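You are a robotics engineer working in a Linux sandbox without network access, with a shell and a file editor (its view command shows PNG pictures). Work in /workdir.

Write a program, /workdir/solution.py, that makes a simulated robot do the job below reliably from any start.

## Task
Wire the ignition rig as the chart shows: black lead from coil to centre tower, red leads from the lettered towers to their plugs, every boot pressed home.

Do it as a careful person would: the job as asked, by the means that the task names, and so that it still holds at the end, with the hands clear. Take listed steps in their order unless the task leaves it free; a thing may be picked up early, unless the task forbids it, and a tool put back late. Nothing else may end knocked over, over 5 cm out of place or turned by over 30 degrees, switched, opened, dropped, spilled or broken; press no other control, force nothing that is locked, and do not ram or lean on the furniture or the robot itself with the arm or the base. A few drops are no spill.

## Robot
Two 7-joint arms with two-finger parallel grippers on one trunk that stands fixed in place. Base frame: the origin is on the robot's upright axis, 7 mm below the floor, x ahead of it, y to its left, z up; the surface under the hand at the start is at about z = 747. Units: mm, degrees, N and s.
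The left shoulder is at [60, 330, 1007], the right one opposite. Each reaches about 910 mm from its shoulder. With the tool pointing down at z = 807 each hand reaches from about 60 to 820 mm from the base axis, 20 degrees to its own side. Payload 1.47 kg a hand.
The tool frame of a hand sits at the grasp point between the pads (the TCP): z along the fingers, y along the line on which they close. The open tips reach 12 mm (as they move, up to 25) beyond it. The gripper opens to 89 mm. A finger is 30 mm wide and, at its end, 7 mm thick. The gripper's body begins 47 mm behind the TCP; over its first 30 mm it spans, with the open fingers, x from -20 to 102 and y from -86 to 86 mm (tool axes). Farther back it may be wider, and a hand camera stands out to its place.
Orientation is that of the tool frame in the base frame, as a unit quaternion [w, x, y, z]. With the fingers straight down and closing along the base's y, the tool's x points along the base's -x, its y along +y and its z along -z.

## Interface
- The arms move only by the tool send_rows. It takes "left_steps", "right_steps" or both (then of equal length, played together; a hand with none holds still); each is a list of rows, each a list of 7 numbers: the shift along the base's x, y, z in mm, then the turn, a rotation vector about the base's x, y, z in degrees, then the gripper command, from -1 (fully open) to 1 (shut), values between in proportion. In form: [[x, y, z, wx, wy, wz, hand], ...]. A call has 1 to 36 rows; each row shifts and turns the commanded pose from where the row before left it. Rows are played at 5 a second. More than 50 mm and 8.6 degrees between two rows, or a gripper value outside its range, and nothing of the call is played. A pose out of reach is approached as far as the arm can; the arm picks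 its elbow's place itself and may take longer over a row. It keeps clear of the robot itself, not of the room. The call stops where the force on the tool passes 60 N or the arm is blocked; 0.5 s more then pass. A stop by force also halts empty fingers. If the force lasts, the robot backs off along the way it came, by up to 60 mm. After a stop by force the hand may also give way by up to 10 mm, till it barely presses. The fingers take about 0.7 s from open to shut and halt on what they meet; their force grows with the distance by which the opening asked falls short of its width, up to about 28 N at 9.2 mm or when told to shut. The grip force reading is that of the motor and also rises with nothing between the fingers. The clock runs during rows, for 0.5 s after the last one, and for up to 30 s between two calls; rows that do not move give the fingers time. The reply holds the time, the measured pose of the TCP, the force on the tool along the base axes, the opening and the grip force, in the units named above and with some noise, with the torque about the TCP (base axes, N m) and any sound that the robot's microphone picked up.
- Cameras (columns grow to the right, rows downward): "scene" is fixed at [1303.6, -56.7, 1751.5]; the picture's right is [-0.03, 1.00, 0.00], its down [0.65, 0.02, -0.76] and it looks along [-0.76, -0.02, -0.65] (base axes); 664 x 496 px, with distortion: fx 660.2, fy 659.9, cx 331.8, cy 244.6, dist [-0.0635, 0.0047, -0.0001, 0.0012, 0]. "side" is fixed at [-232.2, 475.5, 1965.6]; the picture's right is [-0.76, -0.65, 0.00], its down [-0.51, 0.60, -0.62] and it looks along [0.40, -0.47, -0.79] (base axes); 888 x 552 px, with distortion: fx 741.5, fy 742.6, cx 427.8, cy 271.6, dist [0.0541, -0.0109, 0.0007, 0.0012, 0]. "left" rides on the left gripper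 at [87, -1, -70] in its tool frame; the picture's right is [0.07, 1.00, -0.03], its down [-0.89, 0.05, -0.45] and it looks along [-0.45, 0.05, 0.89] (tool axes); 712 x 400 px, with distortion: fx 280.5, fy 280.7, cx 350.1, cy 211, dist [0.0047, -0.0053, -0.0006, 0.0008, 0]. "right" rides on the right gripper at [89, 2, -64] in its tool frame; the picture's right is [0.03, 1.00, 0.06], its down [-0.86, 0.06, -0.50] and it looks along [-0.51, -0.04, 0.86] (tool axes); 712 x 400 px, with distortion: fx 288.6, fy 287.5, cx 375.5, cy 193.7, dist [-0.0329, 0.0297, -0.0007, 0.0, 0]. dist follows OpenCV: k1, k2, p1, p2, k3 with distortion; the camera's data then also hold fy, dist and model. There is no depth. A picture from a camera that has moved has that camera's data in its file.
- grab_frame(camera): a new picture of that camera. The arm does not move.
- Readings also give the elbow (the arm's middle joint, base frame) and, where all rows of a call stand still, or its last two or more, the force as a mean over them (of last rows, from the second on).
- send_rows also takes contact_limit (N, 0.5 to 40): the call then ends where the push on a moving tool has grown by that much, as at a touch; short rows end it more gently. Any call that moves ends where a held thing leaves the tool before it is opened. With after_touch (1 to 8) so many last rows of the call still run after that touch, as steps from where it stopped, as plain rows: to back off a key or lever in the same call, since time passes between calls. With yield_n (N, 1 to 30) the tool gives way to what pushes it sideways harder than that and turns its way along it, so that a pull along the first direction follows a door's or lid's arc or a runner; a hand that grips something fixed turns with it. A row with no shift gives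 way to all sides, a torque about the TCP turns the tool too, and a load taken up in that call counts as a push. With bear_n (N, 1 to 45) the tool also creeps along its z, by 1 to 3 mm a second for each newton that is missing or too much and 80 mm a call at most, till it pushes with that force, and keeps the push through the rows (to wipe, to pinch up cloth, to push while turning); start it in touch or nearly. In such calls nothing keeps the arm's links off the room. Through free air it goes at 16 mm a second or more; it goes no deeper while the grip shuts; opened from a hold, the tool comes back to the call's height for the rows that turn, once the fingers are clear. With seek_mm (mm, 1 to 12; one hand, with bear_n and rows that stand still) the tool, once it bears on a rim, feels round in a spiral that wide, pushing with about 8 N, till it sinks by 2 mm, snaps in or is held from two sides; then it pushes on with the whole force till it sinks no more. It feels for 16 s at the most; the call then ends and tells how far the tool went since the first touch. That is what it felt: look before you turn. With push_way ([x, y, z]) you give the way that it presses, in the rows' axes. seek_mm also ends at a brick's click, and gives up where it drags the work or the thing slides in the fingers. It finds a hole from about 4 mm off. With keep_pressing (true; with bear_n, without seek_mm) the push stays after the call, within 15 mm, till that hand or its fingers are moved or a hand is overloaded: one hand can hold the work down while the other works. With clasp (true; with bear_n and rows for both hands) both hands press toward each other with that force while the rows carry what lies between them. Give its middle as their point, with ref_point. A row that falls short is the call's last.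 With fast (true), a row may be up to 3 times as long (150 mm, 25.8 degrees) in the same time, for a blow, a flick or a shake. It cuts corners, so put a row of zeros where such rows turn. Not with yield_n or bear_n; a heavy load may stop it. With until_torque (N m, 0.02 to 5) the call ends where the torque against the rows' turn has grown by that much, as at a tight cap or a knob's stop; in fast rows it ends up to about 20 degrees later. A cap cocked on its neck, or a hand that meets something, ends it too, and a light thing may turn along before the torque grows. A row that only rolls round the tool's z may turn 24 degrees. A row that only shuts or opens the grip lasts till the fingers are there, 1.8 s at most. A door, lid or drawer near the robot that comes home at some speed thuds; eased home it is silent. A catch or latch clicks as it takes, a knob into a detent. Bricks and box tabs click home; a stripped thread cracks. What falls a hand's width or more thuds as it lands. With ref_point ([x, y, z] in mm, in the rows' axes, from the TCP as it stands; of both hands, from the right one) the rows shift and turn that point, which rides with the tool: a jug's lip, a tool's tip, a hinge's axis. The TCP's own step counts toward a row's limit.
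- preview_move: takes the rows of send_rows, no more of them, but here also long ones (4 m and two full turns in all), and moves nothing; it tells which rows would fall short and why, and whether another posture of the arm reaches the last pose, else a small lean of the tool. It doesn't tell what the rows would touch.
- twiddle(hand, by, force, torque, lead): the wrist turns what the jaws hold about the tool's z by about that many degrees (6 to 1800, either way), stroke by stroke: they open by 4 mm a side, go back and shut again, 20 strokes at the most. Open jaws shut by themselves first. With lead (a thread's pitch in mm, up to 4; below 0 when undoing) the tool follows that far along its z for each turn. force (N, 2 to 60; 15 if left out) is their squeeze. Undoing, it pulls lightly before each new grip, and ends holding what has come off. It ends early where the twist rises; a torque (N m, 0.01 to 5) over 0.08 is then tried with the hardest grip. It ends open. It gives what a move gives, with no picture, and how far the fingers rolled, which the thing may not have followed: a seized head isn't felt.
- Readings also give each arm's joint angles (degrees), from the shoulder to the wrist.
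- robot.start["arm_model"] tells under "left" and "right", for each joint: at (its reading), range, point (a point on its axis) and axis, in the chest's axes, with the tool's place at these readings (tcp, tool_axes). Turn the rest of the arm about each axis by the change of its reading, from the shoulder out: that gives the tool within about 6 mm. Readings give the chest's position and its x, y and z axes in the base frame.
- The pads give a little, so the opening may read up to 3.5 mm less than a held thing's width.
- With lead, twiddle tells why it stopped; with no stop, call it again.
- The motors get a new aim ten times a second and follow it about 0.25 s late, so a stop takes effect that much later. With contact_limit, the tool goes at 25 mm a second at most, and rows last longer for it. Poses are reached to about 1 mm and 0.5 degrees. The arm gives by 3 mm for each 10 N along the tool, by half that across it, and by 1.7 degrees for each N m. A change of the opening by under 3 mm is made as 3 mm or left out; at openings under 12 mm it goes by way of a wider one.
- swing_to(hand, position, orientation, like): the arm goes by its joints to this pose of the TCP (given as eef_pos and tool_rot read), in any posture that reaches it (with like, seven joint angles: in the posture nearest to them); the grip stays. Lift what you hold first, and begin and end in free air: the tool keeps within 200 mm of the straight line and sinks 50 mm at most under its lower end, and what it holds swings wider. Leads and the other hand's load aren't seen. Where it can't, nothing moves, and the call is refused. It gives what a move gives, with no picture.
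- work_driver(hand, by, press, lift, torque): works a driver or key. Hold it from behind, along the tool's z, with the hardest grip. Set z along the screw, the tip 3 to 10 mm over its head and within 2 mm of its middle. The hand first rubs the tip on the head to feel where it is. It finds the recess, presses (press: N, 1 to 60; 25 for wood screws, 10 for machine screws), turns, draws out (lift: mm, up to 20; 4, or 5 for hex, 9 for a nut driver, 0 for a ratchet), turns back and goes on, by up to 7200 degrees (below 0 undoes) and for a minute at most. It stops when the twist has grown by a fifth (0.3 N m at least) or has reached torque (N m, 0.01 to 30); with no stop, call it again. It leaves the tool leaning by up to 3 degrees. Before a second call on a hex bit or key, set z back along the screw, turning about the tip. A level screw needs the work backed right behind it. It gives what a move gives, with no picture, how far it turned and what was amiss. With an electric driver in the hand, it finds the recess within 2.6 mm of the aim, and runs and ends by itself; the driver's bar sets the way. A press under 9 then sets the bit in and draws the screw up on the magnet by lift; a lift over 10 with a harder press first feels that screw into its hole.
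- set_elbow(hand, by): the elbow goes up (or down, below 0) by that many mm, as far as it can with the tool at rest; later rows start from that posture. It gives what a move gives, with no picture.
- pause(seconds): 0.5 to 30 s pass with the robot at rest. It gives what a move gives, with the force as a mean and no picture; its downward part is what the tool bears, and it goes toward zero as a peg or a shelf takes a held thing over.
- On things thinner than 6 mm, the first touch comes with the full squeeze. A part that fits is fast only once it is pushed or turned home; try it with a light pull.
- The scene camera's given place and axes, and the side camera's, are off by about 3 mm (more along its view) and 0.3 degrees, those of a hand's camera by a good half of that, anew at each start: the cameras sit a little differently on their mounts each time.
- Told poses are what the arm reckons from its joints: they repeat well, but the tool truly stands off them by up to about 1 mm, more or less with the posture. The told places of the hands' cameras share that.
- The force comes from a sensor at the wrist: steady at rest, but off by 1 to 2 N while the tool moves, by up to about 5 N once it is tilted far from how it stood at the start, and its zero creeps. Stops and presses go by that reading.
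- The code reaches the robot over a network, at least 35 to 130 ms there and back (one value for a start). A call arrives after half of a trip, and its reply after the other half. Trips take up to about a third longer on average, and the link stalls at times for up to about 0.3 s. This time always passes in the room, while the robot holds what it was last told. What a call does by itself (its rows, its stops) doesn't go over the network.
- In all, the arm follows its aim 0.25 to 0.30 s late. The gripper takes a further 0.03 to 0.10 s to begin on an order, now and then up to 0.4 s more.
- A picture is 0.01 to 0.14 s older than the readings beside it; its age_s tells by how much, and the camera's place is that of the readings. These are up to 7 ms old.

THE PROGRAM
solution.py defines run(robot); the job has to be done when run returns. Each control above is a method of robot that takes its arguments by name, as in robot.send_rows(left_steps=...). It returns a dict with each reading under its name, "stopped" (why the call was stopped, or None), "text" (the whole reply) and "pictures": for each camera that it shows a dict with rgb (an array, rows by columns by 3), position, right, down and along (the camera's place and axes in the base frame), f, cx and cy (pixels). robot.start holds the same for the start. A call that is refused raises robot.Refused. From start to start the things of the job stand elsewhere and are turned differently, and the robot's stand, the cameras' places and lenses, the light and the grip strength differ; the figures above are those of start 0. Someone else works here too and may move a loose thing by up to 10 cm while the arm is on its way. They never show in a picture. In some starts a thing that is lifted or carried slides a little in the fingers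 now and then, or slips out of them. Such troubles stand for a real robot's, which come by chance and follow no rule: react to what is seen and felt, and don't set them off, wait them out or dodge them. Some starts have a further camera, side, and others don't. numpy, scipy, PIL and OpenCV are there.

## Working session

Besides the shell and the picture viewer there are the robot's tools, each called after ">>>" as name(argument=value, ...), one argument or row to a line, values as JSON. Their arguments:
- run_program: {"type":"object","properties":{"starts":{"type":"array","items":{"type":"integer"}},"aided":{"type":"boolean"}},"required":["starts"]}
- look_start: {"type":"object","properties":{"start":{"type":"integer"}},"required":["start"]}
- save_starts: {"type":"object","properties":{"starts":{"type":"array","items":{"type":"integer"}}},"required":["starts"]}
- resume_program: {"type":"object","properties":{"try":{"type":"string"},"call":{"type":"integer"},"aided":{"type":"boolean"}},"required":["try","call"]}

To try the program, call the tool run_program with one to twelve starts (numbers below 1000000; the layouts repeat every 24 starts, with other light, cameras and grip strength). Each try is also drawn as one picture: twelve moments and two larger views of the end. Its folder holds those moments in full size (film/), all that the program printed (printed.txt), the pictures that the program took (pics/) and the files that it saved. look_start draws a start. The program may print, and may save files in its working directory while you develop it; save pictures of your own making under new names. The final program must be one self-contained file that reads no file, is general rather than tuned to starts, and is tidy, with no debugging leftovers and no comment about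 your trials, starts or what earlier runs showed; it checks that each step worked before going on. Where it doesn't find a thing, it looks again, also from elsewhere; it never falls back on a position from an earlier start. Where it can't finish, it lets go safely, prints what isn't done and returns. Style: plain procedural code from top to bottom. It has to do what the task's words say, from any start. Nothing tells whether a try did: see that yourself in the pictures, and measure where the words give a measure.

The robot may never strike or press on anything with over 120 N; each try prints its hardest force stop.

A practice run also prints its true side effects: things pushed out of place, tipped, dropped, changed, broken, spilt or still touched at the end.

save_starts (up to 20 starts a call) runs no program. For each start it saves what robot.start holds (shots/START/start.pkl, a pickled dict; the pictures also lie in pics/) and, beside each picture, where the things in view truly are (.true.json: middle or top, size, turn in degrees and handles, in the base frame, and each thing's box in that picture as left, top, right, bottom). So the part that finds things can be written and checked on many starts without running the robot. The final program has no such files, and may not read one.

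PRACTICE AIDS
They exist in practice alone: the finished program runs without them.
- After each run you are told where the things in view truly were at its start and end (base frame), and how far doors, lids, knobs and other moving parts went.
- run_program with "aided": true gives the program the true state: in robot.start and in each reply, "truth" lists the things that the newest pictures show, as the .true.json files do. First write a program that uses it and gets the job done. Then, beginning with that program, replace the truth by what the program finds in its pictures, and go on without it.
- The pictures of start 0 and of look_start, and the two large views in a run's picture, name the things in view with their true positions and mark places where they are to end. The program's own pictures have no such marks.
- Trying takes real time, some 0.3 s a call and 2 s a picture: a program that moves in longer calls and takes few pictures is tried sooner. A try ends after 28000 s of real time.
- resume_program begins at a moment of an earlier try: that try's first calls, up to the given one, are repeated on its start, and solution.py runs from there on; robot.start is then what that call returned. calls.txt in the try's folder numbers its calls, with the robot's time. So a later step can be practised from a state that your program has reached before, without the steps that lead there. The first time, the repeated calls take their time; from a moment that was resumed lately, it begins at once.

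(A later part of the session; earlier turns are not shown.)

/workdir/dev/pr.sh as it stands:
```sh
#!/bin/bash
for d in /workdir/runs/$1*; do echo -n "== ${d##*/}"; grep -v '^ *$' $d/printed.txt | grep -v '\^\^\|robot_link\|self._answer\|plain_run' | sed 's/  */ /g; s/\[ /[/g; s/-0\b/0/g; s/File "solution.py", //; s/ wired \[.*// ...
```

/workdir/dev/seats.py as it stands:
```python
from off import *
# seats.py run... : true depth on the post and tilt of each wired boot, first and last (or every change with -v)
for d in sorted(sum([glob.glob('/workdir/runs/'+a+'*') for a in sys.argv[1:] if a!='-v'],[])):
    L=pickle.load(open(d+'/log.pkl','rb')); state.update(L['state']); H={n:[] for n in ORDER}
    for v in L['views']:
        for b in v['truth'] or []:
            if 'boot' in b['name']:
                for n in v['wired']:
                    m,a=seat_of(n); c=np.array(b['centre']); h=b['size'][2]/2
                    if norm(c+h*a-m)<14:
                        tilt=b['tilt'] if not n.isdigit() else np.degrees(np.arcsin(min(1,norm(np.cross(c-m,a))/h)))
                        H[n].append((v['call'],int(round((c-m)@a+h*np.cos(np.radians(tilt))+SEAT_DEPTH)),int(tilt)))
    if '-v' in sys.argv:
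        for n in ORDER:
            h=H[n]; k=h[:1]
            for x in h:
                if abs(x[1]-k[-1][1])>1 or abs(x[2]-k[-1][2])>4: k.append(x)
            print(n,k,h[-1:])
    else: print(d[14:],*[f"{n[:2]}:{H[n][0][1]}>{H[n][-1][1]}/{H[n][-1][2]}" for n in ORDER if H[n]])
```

```bash
cd /workdir/dev; ./pr.sh 022 x 400 | sed 's/ REFUSED [a-z]* \[[^:]*: it found no way there; nothing moved rows: None [0-9] \[[-0-9 ]*\]/ REF/g; s/stopped ([a-z]* hand): //g; s/; the commanded pose//g' | cut -c1-220; python3 seats.py 022
```

```text
== 022_start2400 rig [534 -49 745 -3] 0.66 91 chart [1 3 4 2] 85 bl 0.91 0.90 0.00 
72 coil l45 c1 [-115 234 8] s0.92 m2 e4 sh0 w16(2,0,-2) bl 0.89 0.34 0.33 
95 centre r45 c1 [-195 -99 57] s0.92 m2 e3 sh0 w18(1,2,-1) w17(2,-3,4) d3 13N@-2 ! w18(1,0,2) d5 15N@-1 ! 
164 1 r85 c-7 [-103 -198 8] s0.87 m1 e2 sh0 w16(0,-1,0) w17(-1,-1,0) d9 16N@0 ! 
304 4 r55 c35 [-318 -324 8] s0.83 m2 e2 sh1 w17(0,2,-5) w17(0,-1,0) d5 12N@0 ! 2>none 
354 C r45 c5 [-315 104 8] s0.86 m1 e0 sh-1 w17(0,0,-1) w17(0,-1,1) d7 15N@1 ! 2>none 
409 B l45 c8 [-220 150 7] s0.87 m2 e2 sh0 w17(-1,1,-3) w16(-1,-2,2) d7 16N@1 ! 2>none 
462 D r70 c23 ASIDE289 [-280 -145 39] sh0 w6(-247,61,-164)Looking again: the lead has to be laid aside first.
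492 D l45 c4 [-163 223 7] s0.86 m4 e1 sh0 w18(-1,0,-2) REF w18(-1,0,0) d9 15N@2 ! 
542 A l45 c2 [-110 290 6] s0.84 m3 e1 sh0 w18(-1,1,-4) w18(-1,-2,2) d10 15N@2 !Every boot is home.
END clock 868.3 cpu 104
== 022_start2401 rig [646 2 749 -13] 0.57 93 chart [1 3 4 2] 84 bl 0.85 0.80 0.00 
94 centre r45 c1 [-202 -93 38] s0.86 m1 e2 sh0 w19(-1,-1,4) w19(3,-2,3) d11 6N@-1 ! w19(0,-1,4) d11 6N@0 ! seated coil 0.64 
155 1 r85 c-3 [-71 -442 7] s0.86 m2 e2 sh0 w18(-2,1,-1) w18(-1,0,0) d12 6N@0 ! 
431 D r45 c5 [-206 250 8] s0.77 m4 e2 sh5 sh0 sh0 w18(-2,1,-2) w18(0,-2,3) d10 7N@1 ! 
490 A l45 c2 [-173 299 9] s0.87 m2 e1 sh1 w18(0,1,-2) w18(0,0,0) d11 6N@1 !Every boot is home.
END clock 792.4 cpu 102
== 022_start2404 rig [698 22 746 -6] 0.53 83 chart [1 3 4 2] 86 bl 0.92 0.87 0.00 
75 coil l45 c1 [-130 284 10] s0.91 m3 e1 sh1 w18(1,-2,-2) bl 0.46 0.31 0.00 bl 0.00 0.00 0.30 bl 0.91 0.00 0.31 
110 centre r45 c1 [-170 -72 41] s0.92 m2 e2 sh0 w19(2,0,-3) w18(-1,-3,1) d8 12N@-1 ! w19(1,0,-2) d5 11N@-4 ! 
180 1 r85 c-10 [-311 -449 10] s0.87 m2 e1 sh3 sh0 sh1 w18(0,-2,-2) w18(-1,-1,-3) d9 15N@-1 ! 
548 A l45 c2 [-306 165 10] s0.86 m2 e2 sh1 w19(0,-2,-2) w19(-1,-4,1) d8 12N@0 !Every boot is home.
END clock 916.8 cpu 103
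== 022_start2406 rig [588 32 731 5] 0.5 100 chart [1 3 4 2] 86 bl 0.87 0.85 0.00 
94 centre r45 c1 [-188 -106 63] s0.93 m4 e4 sh0 w17(2,3,-3) w16(0,-2,4) d6 20N@0 ! w17(2,1,1) d7 21N@-1 ! 
168 1 r85 c4 [-72 -263 7] s0.88 m3 e1 sh3 w17(0,2,-4)Looking again: the grip is too shallow to press with.
349 4 r85 c19 [-235 -277 8] s0.88 m1 e1 sh1 w16(1,-1,3) w16(0,-1,3) d6 18N@-1 ! 2>none 
403 C r45 c4 [-306 101 9] s0.88 m1 e1 sh0 w16(-1,1,-4) w16(-1,0,0) d6 18N@1 ! seated 4 0.57 
461 B l45 c10 [-230 173 7] s0.85 m3 e2 sh5 sh0 sh0 w17(-1,-1,-2) w17(-2,-1,3) d7 18N@2 ! seated 4 0.43 
523 D l45 c8 [-176 240 7] s0.64 m3 e2 sh6 sh2 sh-1 w17(-1,0,-3) REF w17(-3,-2,2) d10 19N@2 ! seated 4 0.63 
584 A l45 c2 [-209 286 7] s0.86 m3 e1 sh0 w17(-1,1,-5) w17(-2,-1,0) d8 18N@2 ! seated 4 0.64Every boot is home.
END clock 890.8 cpu 115
== 022_start2413 rig [582 20 744 -7] 0.66 103 chart [1 3 4 2] 86 bl 0.90 0.82 0.00 
94 centre r45 c1 [-167 -87 46] s0.93 m3 e1 sh-1 w19(1,1,-2) w18(1,-2,1) d8 11N@-1 ! w19(0,-3,12) d7 18N@10 ! 
161 1 r85 c-9 [-367 -224 -1] s0.85 m3 e3 sh0Looking again: the fingers caught no single lead.
197 1 l85 c-1 ASIDE79 [-314 -166 8] sh1 w6(77,11,-10)Looking again: the lead has to be laid aside first.
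229 1 r70 c4 [-70 -352 8] s0.88 m2 e2 sh1 w18(-2,0,-3)Looking again: the grip is too shallow to press with.
593 A l45 c5 [4 195 20] s0.85 m1 e1 sh-1 w18(1,-1,0) w18(0,-2,2) d9 10N@0 !Every boot is home.
END clock 997.6 cpu 147
== 022_start2420 rig [696 49 740 10] 0.64 100 chart [1 3 4 2] 84 bl 0.91 0.81 0.00 
73 coil l55 c11 [-80 93 9] s0.92 m3 e2 sh1 w19(0,1,-2)Looking again: the grip is too shallow to press with.
 bl 0.95 0.92 0.00 
132 centre r45 c1 [-235 -87 56] s0.93 m4 e2 sh0 w19(2,2,-4) w18(0,-2,1) d6 19N@0 ! w19(2,-2,3) d4 19N@-2 ! 
413 C r45 c4 [-273 127 10] s0.80 m1 e1 sh0 w18(-1,-1,0) !! 430 swing_to right thud w18(-1,-1,0) d7 16N@1 thud! 2>none 
474 B l45 c8 [-206 204 9] s0.88 m1 e1 sh0 w19(-1,0,-2) w19(-1,-1,0) d7 17N@1 ! 2>none 
531 D r85 c22 ASIDE249 [-309 -98 10] sh0 w6(182,153,-55)Looking again: the lead has to be laid aside first.
564 D l68 c17 ASIDE0 [-151 256 9] s0.79 m1 e2 sh11 sh0 sh1 w18(-2,-1,0)Looking again: the lead has to be laid aside first.
612 D l85 c15 ASIDE0 [-202 260 9] s0.87 m1 e1 sh0 w18(-1,-1,-1)Looking again: the lead has to be laid aside first.
714 A l45 c2 [-110 238 9] s0.87 m1 e1 sh1 w19(-1,1,-4) w19(-1,-1,0) d8 17N@1 !Every boot is home.
END clock 1125.5 cpu 129
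== 022_start2421 rig [555 15 737 -4] 0.57 89 chart [1 3 4 2] 86 bl 0.87 0.00 0.00 
73 coil l55 c3 [-81 242 7] s0.90 m2 e2 sh1 w16(0,0,-2) bl 0.59 0.51 0.00 
166 1 r85 c-5 [-11 -241 69] s0.74 m3 e2 sh0 w16(0,0,-1) w16(0,-1,0) d8 19N@0 ! 
312 4 r70 c34 [-301 -413 9] s0.84 m1 e1 sh1 w16(1,0,-1)Looking again: the grip is too shallow to press with.
404 C r45 c5 [-313 99 8] s0.86 m2 e2 sh1 !! 417 send_rows right stopped in row 4 (right hand): the held thing left the tool; the comma w0(7,33,0)Looking again: the lead has slipped in the right hand.
499 B l45 c9 [-252 176 8] s0.85 m1 e2 sh0 w16(-1,0,-2) w16(0,0,-1) d9 17N@2 ! seated centre 0.61 
552 D l45 c7 [-147 244 7] s0.69 m2 e1 sh6 sh0 sh1 w16(-1,0,-1) REF w16(-1,-1,1) d11 17N@3 ! seated centre 0.61 
614 A l45 c3 [-86 298 7] s0.86 m3 e1 sh0 w16(1,-1,0) w16(1,-1,0) d9 18N@1 !Every boot is home.
END clock 917.7 cpu 111
022_start2400 co:15>15/1 ce:15>15/3 1:13>13/2 2:13>14/0 3:13>13/2 4:14>13/4 C:15>15/1 B:15>15/1 D:15>15/1 A:15>15/0
022_start2401 co:15>15/1 ce:15>15/3 1:13>13/4 2:13>14/4 3:14>14/4 4:15>15/4 C:15>15/3 B:15>15/3 D:15>15/1 A:15>15/1
022_start2404 co:12>12/3 ce:12>11/6 1:13>13/3 2:13>13/2 3:14>14/2 4:14>13/3 C:12>12/7 B:12>12/6 D:12>12/3 A:13>13/0
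022_start2406 co:14>14/2 ce:14>15/2 1:14>14/1 2:15>15/0 3:14>14/2 4:14>14/4 C:14>14/7 B:14>14/1 D:14>14/0 A:14>14/0
022_start2413 co:14>14/0 ce:13>13/1 1:13>13/1 2:14>14/2 3:14>14/1 4:14>14/1 C:13>13/7 B:14>14/2 D:14>14/1 A:14>14/0
022_start2420 co:14>14/1 ce:14>14/1 1:12>12/4 2:13>13/4 3:12>12/4 4:13>14/1 C:14>14/5 B:14>14/1 D:14>14/0 A:14>14/0
022_start2421 co:16>16/1 ce:17>17/1 1:14>14/3 2:15>15/3 3:14>14/2 4:15>15/2 C:15>15/3 B:16>16/1 D:16>16/1 A:16>16/0
```

```bash
cd /workdir/dev; ls; wc -l parts/*.py; cat build.sh; cat parts/10_head.py parts/20_geom.py parts/30_arm.py parts/35_look.py
```

```text
aided.py
aided_010.py
base.py
build.sh
cam.py
debug.py
ed.py
exp1.py
mont.py
off.py
parts
parts_old_010
pr.sh
resume.py
seats.py
show.py
t1.py
t10.py
t11.py
t12.py
t13.py
t14.py
t15.py
t16.py
t17.py
t18.py
t19.py
t2.py
t20.py
t21.py
t22.py
t23.py
t24.py
t25.py
t26.py
t27.py
t28.py
t29.py
t3.py
t30.py
t31.py
t32.py
t33.py
t34.py
t35.py
t4.py
t5.py
t6.py
t7.py
t8.py
t9.py
top.py
   65 parts/10_head.py
   74 parts/20_geom.py
  199 parts/30_arm.py
   61 parts/35_look.py
   94 parts/40_rig.py
   37 parts/45_chart.py
  199 parts/50_leads.py
  158 parts/60_plan.py
  240 parts/70_hands.py
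  233 parts/80_run.py
 1360 total
#!/bin/bash
cd /workdir/dev
case $1 in
 aided) cat parts/*.py aided.py debug.py > ../solution.py;;
 debug) cat parts/*.py debug.py > ../solution.py;;
 final) cat parts/*.py | grep -v '#DEBUG' > ../solution.py;;
esac
python3 -m pyflakes ../solution.py 2>/dev/null || python3 -m py_compile ../solution.py
wc -l ../solution.py
"""Wire the ignition rig: black lead first, then the red leads' plug ends, then their tower ends.

Lengths are in mm, angles in degrees, forces in N. The rig's frame has its origin on the table under the
centre tower, u pointing away from the robot, v to the left and z up.
"""
import itertools

import cv2
import numpy as np
from scipy.optimize import least_squares, linear_sum_assignment
from scipy.spatial import cKDTree
from scipy.spatial.transform import Rotation

HANDS = ("left", "right")
SIDE = {"left": 1, "right": -1}
OTHER = {"left": "right", "right": "left"}
AHEAD, LEFTWARD, UP = np.eye(3)

# The rig's own dimensions: the front of its bench, each terminal's tip, and the marks by which it is located.
TABLE_EDGE = -328
PLUG_V = [-125.0 - 55.0 * k for k in range(4)]
TERMINALS = {"coil": (0, 125, 128), "centre": (0, 0, 136),
             "A": (-25, 25, 124), "B": (25, 25, 124), "C": (25, -25, 124), "D": (-25, -25, 124),
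             **{str(k + 1): (-25, v, 52) for k, v in enumerate(PLUG_V)}}
CAP_LABELS = {"A": (-10.7, 31.8), "B": (10.7, 31.8), "C": (10.7, -31.8), "D": (-10.7, -31.8)}
MARKS = ([((u, v, 101.7), (10, 9)) for u, v in CAP_LABELS.values()]
         + [((32, v, 90), (17, 13)) for v in PLUG_V]
         + [((-16, v, 52), (14, 13)) for v in PLUG_V])

# The chart's line "Red leads: A to _, B to _, C to _, D to _": its words and numbers in percent of its length.
CHART_LINE_HEIGHT, CHART_LEAN = 50, 25
CHART_WORDS = [(0, 10), (12, 26.5)] + [(30 + 18.5 * k + a, 30 + 18.5 * k + b) for k in range(4)
                                       for a, b in ((0, 3.8), (5.3, 9.9), (11.4, 14.5))]
CHART_NUMBERS = (43, 61.5, 80, 98.5)
NUMERALS = (((1, 8), (5, 10), (5, 0), (1, 0), (10, 0)),
            ((0, 8), (3, 10), (7, 10), (9, 8), (8, 5), (2, 2), (0, 0), (10, 0)),
            ((0, 8), (3, 10), (7, 10), (9, 8), (8, 6), (4, 5), (9, 4), (10, 2), (7, 0), (3, 0), (0, 2)),
            ((8, 0), (8, 10), (0, 2.5), (11, 2.5)))

# A boot's radius along its length, both in boot lengths; it runs on into the cable.
BOOT_PROFILE = np.array([(0.06, 0.2, 0.35, 0.5, 0.63, 0.76, 0.85, 0.95, 1.08, 1.22),
                         (0.19, 0.19, 0.19, 0.19, 0.19, 0.163, 0.132, 0.105, 0.078, 0.078)])
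BOOT_LENGTH = 47
RED_CABLE = 472
TRACE_STEP = 10
CONTRAST = {"red": 1.6, "black": 3.0}

DECK_FRONT, DECK_TOP = 180, 760
NEAREST_EYE = 260
ATTEMPTS = 7
STRAIGHT_ELBOW, INWARD_SHOULDER = 23, 86
SEAT_DEPTH = 14
TAKE_OPENING = 26
ORDER = ("coil", "centre", "1", "2", "3", "4", "C", "B", "D", "A")
COLOUR = {name: "red" if len(name) == 1 else "black" for name in ORDER}
APPROACH = {"coil": -60, "centre": 50, "A": -45, "B": -35, "C": 45, "D": -25}

state = {}


def require(condition, trouble):
    if not condition:
        raise RuntimeError(trouble)


# ---------------------------------------------------------------- geometry

def norm(v):
    return np.linalg.norm(v, axis=-1)


def unit(v):
    v = np.asarray(v, float)
    return v / np.maximum(norm(v)[..., None], 1e-9)


def across(v, axis):
    """The direction of v with its part along the axis taken out."""
    return unit(v - axis * np.sum(v * axis, -1, keepdims=True))


def turn(vector):
    return Rotation.from_rotvec(vector, degrees=True).as_matrix()


def turn_vector(matrix):
    return Rotation.from_matrix(matrix).as_rotvec(degrees=True)


def angle(a, b):
    return np.degrees(np.arccos(np.clip(np.sum(unit(a) * unit(b), -1), -1, 1)))


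def grid(*ranges):
    return np.stack(np.meshgrid(*ranges, indexing="ij"), -1)


def from_rig(points, rig=None):
    rig = state["rig"] if rig is None else rig
    return np.asarray(points, float) @ turn(rig[3] * UP).T + rig[:3]


def to_rig(points):
    return (points - state["rig"][:3]) @ turn(state["rig"][3] * UP)


def rig_direction(azimuth):
    return turn((state["rig"][3] + azimuth) * UP)[:, 0]


# ---------------------------------------------------------------- cameras

def lens(view, rays):
    """Pixels of rays given in the camera's axes; far outside the picture for rays it can't see."""
    depth = np.maximum(rays[..., 2], 1e-6)
    x, y = rays[..., 0] / depth, rays[..., 1] / depth
    k1, k2, p1, p2, k3 = view["dist"]
    r = np.minimum(x * x + y * y, 4.5)
    gain = 1 + r * (k1 + r * (k2 + r * k3))
    pixels = np.stack([view["f"] * (x * gain + 2 * p1 * x * y + p2 * (r + 2 * x * x)) + view["cx"],
                       view["fy"] * (y * gain + p1 * (r + 2 * y * y) + 2 * p2 * x * y) + view["cy"]], -1)
    unseen = (r >= 4.5) | (1 + r * (3 * k1 + r * (5 * k2 + r * 7 * k3)) < 0.2)
    return np.where(unseen[..., None], -1e4, pixels)


def project(view, points):
    return lens(view, (points - view["position"]) @ view["axes"].T)


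def resample(image, pixels, outside=0):
    return cv2.remap(image, pixels.astype(np.float32), None, cv2.INTER_LINEAR, borderValue=outside)


def remounted(view, error):
    """The view with its camera moved and turned on the bracket."""
    position, axes = view["told"]
    return {**view, "position": position + error[:3] @ axes, "axes": turn(error[3:]).T @ axes}


# ---------------------------------------------------------------- the arms' reach and room

def forward(hand, joints):
    """Tool positions, tool axes, joint places and joint axes for rows of joint angles."""
    model = state["model"][hand]
    axes, shift, places, directions = np.eye(3)[None], state["chest"] + 0 * joints[:, :3], [], []
    for point, axis, change in zip(np.array(model["point"]), unit(model["axis"]), (joints - model["at"]).T):
        places.append(axes @ point + shift)
        axes = axes @ turn(change[:, None] * axis)
        shift = places[-1] - axes @ point
        directions.append(axes @ axis)
    return (axes @ model["tcp"] + shift, axes @ np.transpose(model["tool_axes"]),
            np.stack(places, 1), np.stack(directions, 1))


def inverse(hand, positions, axes, seeds, rough=False):
    """Joint angles for these poses and their strain, infinite out of reach. Rough ones stay near the seeds."""
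    low, high = np.transpose(state["model"][hand]["range"])
    low[3], high[0] = STRAIGHT_ELBOW, INWARD_SHOULDER
    weights, anchor = ([0.1, 0.1, 0.3, 0.3, 0.3, 0.3], 0.05) if rough else ([0.2, 0.2, 0.2, 1, 1, 1], 0)
    joints, swivel = np.atleast_2d(seeds), 0.0005 * np.eye(7)[2]
    for _ in range(45):
        position, tool, places, directions = forward(hand, joints)
        error = np.c_[positions - position, turn_vector(axes @ tool.transpose(0, 2, 1))] * weights
        effect = np.dstack([np.radians(np.cross(directions, position[:, None] - places)), directions]) * weights
        excess = joints - np.clip(joints, low + 22, high - 22)
        pull = (effect @ error[..., None])[..., 0] - swivel * joints - 0.005 * excess - anchor * (joints - seeds)
        stiffness = (0.002 + anchor + swivel + 0.005 * (excess != 0))[:, None] * np.eye(7)
        step = np.linalg.solve(effect @ effect.transpose(0, 2, 1) + stiffness, pull[..., None])[..., 0]
        joints = np.clip(joints + step / np.maximum(1, abs(step).max(1, keepdims=True) / 20), low + 8, high - 8)
    strain = (np.sum((joints[:, [2, 4]] / (45, 120)) ** 4, 1) + 2 * (joints[:, 5] < 10) + np.sum((excess / 10) ** 2, 1))
    return joints, np.where(norm(error) < 0.5, strain, np.inf)


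def postures(hand, positions, axes):
    """Every way found to reach the poses: the pose's index, the joint angles and the strain."""
    wrists = ((0, 80, 0), (-40, 70, 130), (40, 70, -130), (80, 50, 70), (-80, 50, -70), (0, -30, 150), (0, -30, -150))
    index = np.repeat(np.arange(len(positions)), len(wrists))
    seeds = np.tile([(20.0 * SIDE[hand], 10, 0, 100, *wrist) for wrist in wrists], (len(positions), 1))
    joints, strain = inverse(hand, positions[index], axes[index], seeds)
    good = np.flatnonzero(np.isfinite(strain))
    good = good[np.unique(np.c_[index, np.round(joints / 20)][good], axis=0, return_index=True)[1]]
    return index[good], joints[good], strain[good]


def hand_boxes(hand, opening):
    """The hand as boxes (lower and upper corner) in the tool frame, to be mirrored in y."""
    half = opening / 2
    end = np.sqrt(55 ** 2 - (half - 9) ** 2) - 30
    eye, camera_axes = state["camera"][hand]
    x, _, z = eye - 18 * camera_axes[2]
    return np.array([[(-15, half, end - 39), (15, half + 7, end)],
                     [(-9, half + 7, end - 42), (9, half + 14, end - 10)],
                     [(-14, half + 3, -50), (14, half + 19, end - 38)],
                     [(-11, 0 if opening < 30 else half, end - 80), (11, half + 36, end - 50)],
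                     [(-9, half + 36, end - 90), (9, half + 53, end - 61)],
                     [(-24, 0, -90), (24, 50, -47)],
                     [(-56, 0, -125), (90, 16, -88)],
                     [(x - 21, 0, z - 21), (x + 21, 21, z + 21)],
                     [(-38, 0, -200), (38, 48, -90)],
                     [(-50, 0, -295), (50, 50, -200)]], np.float32)


def box_corners(boxes):
    return np.where(np.array(list(itertools.product((0, 1), repeat=3)), bool), boxes[:, 1:], boxes[:, :1])


def clearance(hand, opening, positions, axes, balls):
    """For each pose, the least gap between the hand and the balls (x, y, z, radius)."""
    boxes, gaps = hand_boxes(hand, opening), []
    for position, tool in zip(positions, axes):
        local = ((balls[:, :3] - position) @ tool).astype(np.float32)
        local[:, 1] = abs(local[:, 1])
        near = np.all(abs(local - (30, 0, -135)) < np.add((130, 130, 200), balls[:, 3:]), 1)
        beyond = np.maximum(boxes[:, :1] - local[near], local[near] - boxes[:, 1:])
        gaps.append(np.min(norm(np.maximum(beyond, 0)) - balls[near, 3], initial=40))
    return np.array(gaps)


def table_clearance(hand, opening, positions, axes):
    """For each pose, the hand's least height over the table, the rig's plate or the robot's own deck."""
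    corners = box_corners(hand_boxes(hand, opening)).reshape(-1, 3)
    corners = positions[:, None] + np.r_[corners, corners * (1, -1, 1)] @ axes.swapaxes(1, 2)
    u, v, z = to_rig(corners).T
    heights = z - 6 * ((abs(u) < 67) & (v > -352) & (v < 187)) + 30 * (u < TABLE_EDGE - 8)
    return np.min(np.where(corners.T[0] < DECK_FRONT, corners.T[2] - DECK_TOP, heights), 0)


def rod(start, end, radius):
    """Balls that fill a rod."""
    points = np.linspace(start, end, int(norm(np.subtract(end, start)) / radius * 1.5) + 2)
    return np.c_[points, np.full(len(points), radius)]


def arm_balls(hand):
    places = forward(hand, reading(hand, "joint angles")[None])[2][0]
    position, axes = tool_pose(hand)
    eye, camera_axes = state["camera"][hand]
    links = [(places[0] - 270 * UP, places[0], 70), (places[0], places[2], 70), (places[2], places[3], 70),
             (places[3], places[4], 70), (places[4], position - 247 * axes[:, 2], 60)]
    parts = [((0, 0, -247), (0, 0, -85), 52), ((0, -50, -50), (0, 50, -50), 25), ((0, 0, -40), (0, 0, 5), 24),
             ((40, 0, -130), eye - 18 * camera_axes[2], 27)]
    return np.vstack([rod(*link) for link in links]
                     + [rod(position + axes @ start, position + axes @ end, radius) for start, end, radius in parts])


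def rig_balls():
    """The rig, and the room behind it that the chart may take."""
    parts = [rod((0, 125, 20), (0, 125, 82), 29), rod((31, -108, 73), (31, -306, 73), 20)]
    parts += [rod((u, 185, 3), (u, -350, 3), 3) for u in (-62, -50)]
    for rim in turn(np.arange(0, 360, 15)[:, None] * UP)[:, 0]:
        parts.append(rod(rim * 40 + 10 * UP, rim * 36 + 92 * UP, 11))
    for name, tip in TERMINALS.items():
        inward = AHEAD if name.isdigit() else -UP
        parts += [rod(tip + 3 * inward, tip + 15 * inward, 4), rod(tip + 20 * inward, tip + 35 * inward, 8)]
    parts += [rod((125 + z / 4, 0, z), (125 + z / 4, -480, z), 40) for z in range(20, 280, 40)]
    balls = np.vstack(parts)
    return np.c_[from_rig(balls[:, :3]), balls[:, 3]]


# ---------------------------------------------------------------- moving

def call(control, **arguments):
    reply = getattr(state["robot"], control)(**arguments)
    log(control, arguments, reply)  #DEBUG
    state["reading"] = reply
    state["heard"] += str(reply.get("heard", ""))
    return reply["stopped"]


def reading(hand, name):
    return np.array(state["reading"][f"{hand}_{name}"], float)


def tool_pose(hand):
    return reading(hand, "eef_pos"), Rotation.from_quat(np.roll(reading(hand, "tool_rot"), -1)).as_matrix()


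def slide(hand, shift=(0, 0, 0), rotation=(0, 0, 0), pace=25.0, rest=0, **options):
    """A straight move at up to pace mm a row, then rows of rest; gives why it was stopped, if it was."""
    count = int(np.clip(np.ceil(max(norm(shift) / pace, norm(rotation) / 7)), 1, 36 - rest))
    grip = [state["grip"][hand]]
    rows = [(np.r_[shift, rotation] / count).tolist() + grip] * count + [[0] * 6 + grip] * rest
    return call("send_rows", **{f"{hand}_steps": rows}, **options)


def slide_to(hand, position, axes, **options):
    here, tool = tool_pose(hand)
    return slide(hand, position - here, turn_vector(axes @ tool.T), **options)


def set_opening(hand, width):
    state["grip"][hand] = float(np.interp(width, (0, 21.5, 44.7, 88.7), (1, 0.5, 0, -1)))
    slide(hand)


def swing(hand, position, axes, joints):
    try:
        stopped = call("swing_to", hand=hand, position=position.tolist(), like=joints.tolist(),
                       orientation=np.roll(Rotation.from_matrix(axes).as_quat(), 1).tolist())
    except state["robot"].Refused:
        print(" REFUSED", hand, reading(hand, "joint angles").astype(int), joints.astype(int), position.astype(int), traceback.format_exc().strip().split("Refused")[-1][:150], end="")  #DEBUG
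        stopped = slide_to(hand, position, axes)
        print(" rows:", stopped, round(norm(tool_pose(hand)[0] - position)), reading(hand, "joint angles").astype(int), end="")  #DEBUG
        if norm(tool_pose(hand)[0] - position) > 30:
            stopped = "it found no way"
    if stopped:
        raise RuntimeError(f"the {hand} arm was stopped: {stopped}")


def travel(hand, position, axes, like, height=0):
    """Go to a pose in short swings: up to this height over the table, across, and down."""
    joints = inverse(hand, position, axes, like)[0][0]
    ends = np.array([reading(hand, "joint angles"), joints])
    places, tools = forward(hand, ends)[:2]
    raised = np.maximum(places, (-np.inf, -np.inf, state["rig"][2] + height))
    tops = inverse(hand, raised, tools, ends, rough=True)[0]
    hops = int(max(norm(raised[1] - raised[0]) / 220, abs(tops[1] - tops[0]).max() / 60)) + 1
    way = np.linspace(*tops, hops + 1)
    way = inverse(hand, np.linspace(*raised, hops + 1), forward(hand, way)[1], way, rough=True)[0]
    climbs = raised[:, 2] - places[:, 2] > 20
    for stop in way[1 - climbs[0]:hops + climbs[1]]:
        place, tool = forward(hand, stop[None])[:2]
        swing(hand, place[0], tool[0], stop)
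    swing(hand, position, axes, joints)


def free_height():
    """The height at which an empty hand clears the rig and the leads that arch over it."""
    return 310 if state["wired"] else 200


def park(hand):
    position = np.array([330.0, SIDE[hand] * 490, 1070])
    if norm(position - reading(hand, "eef_pos")) > 20:
        axes = turn(SIDE[hand] * 30 * UP) @ turn(-12 * LEFTWARD) @ np.diag([1, -1, -1])
        travel(hand, position, axes, np.array([0.0, 0, 0, 110, 0, 80, 0]), free_height())


# ---------------------------------------------------------------- looking

def fill_hull(mask, view, points, margin=0):
    local = (points - view["position"]) @ view["axes"].T
    local[:, 2] = np.maximum(local[:, 2], norm(local[:, :2]) / 1.9)
    pixels = lens(view, local)
    pixels = pixels[pixels[:, 0] > -1e3]
    if len(pixels) > 2:
        hull = cv2.convexHull(np.round(pixels).astype(np.int32))
        cv2.fillConvexPoly(mask, hull, 1)
        cv2.polylines(mask, [hull], True, 1, 2 * margin + 1)


def hidden_by_robot(view):
    """Where a hand camera's picture shows its own fingers or the other arm."""
    hand, mask = view["hand"], np.zeros(view["rgb"].shape[:2], np.uint8)
    position, axes = tool_pose(hand)
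    for corners in box_corners(hand_boxes(hand, reading(hand, "grip_width"))[:6]):
        for mirror in (1, -1):
            fill_hull(mask, view, position + (corners * (1, mirror, 1)) @ axes.T, 9)
    globe = unit(grid(*[[-1, -0.4, 0.4, 1]] * 3).reshape(-1, 3))
    for ball in arm_balls(OTHER[hand]):
        if angle(ball[:3] - view["position"], view["axes"][2]) < 70:
            fill_hull(mask, view, ball[:3] + ball[3] * globe)
    return mask


def grab(hand):
    reply = state["robot"].grab_frame(camera=hand)
    picture = reply["pictures"][hand]
    view = {key: picture[key] for key in ("rgb", "f", "cx", "cy")}
    view.update(hand=hand, fy=picture.get("fy", picture["f"]), dist=picture.get("dist", np.zeros(5)),
                told=(picture["position"], np.array([picture[key] for key in ("right", "down", "along")])))
    view = remounted(view, state["mount"][hand])
    view["hidden"] = hidden_by_robot(view)
    log_view(view, reply)  #DEBUG
    return view


def look(hand, eye, target, yaw=0):
    """Pictures (one, or none if the place is out of reach) of the target from about this place."""
    seat, camera_axes = state["camera"][hand]
    shoulder = state["chest"] + state["model"][hand]["point"][0]
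    pulls, turns = grid(np.arange(0, 200, 35), np.arange(-45, 46, 15)).reshape(-1, 2).T
    eyes = eye + pulls[:, None] * across(shoulder - eye, UP)
    along = unit(target - eyes)
    down = across(-turn((yaw + turns)[:, None] * UP)[..., 0], along)
    axes = np.stack([np.cross(down, along), down, along], -1) @ camera_axes
    positions = eyes - axes @ seat
    index, joints, strain = postures(hand, positions, axes)
    costs = strain + (pulls / 25 + (turns / 20) ** 2)[index] + norm(joints - reading(hand, "joint angles")) / 100
    costs += 1000 * (clearance(hand, 89, positions, axes, obstacles(hand))[index] < 25)
    if costs.min(initial=1000) >= 1000:
        return []
    best = costs.argmin()
    travel(hand, positions[index[best]], axes[index[best]], joints[best], free_height())
    if reading(hand, "grip_width") < 80:
        set_opening(hand, 89)
    return [grab(hand)]
```

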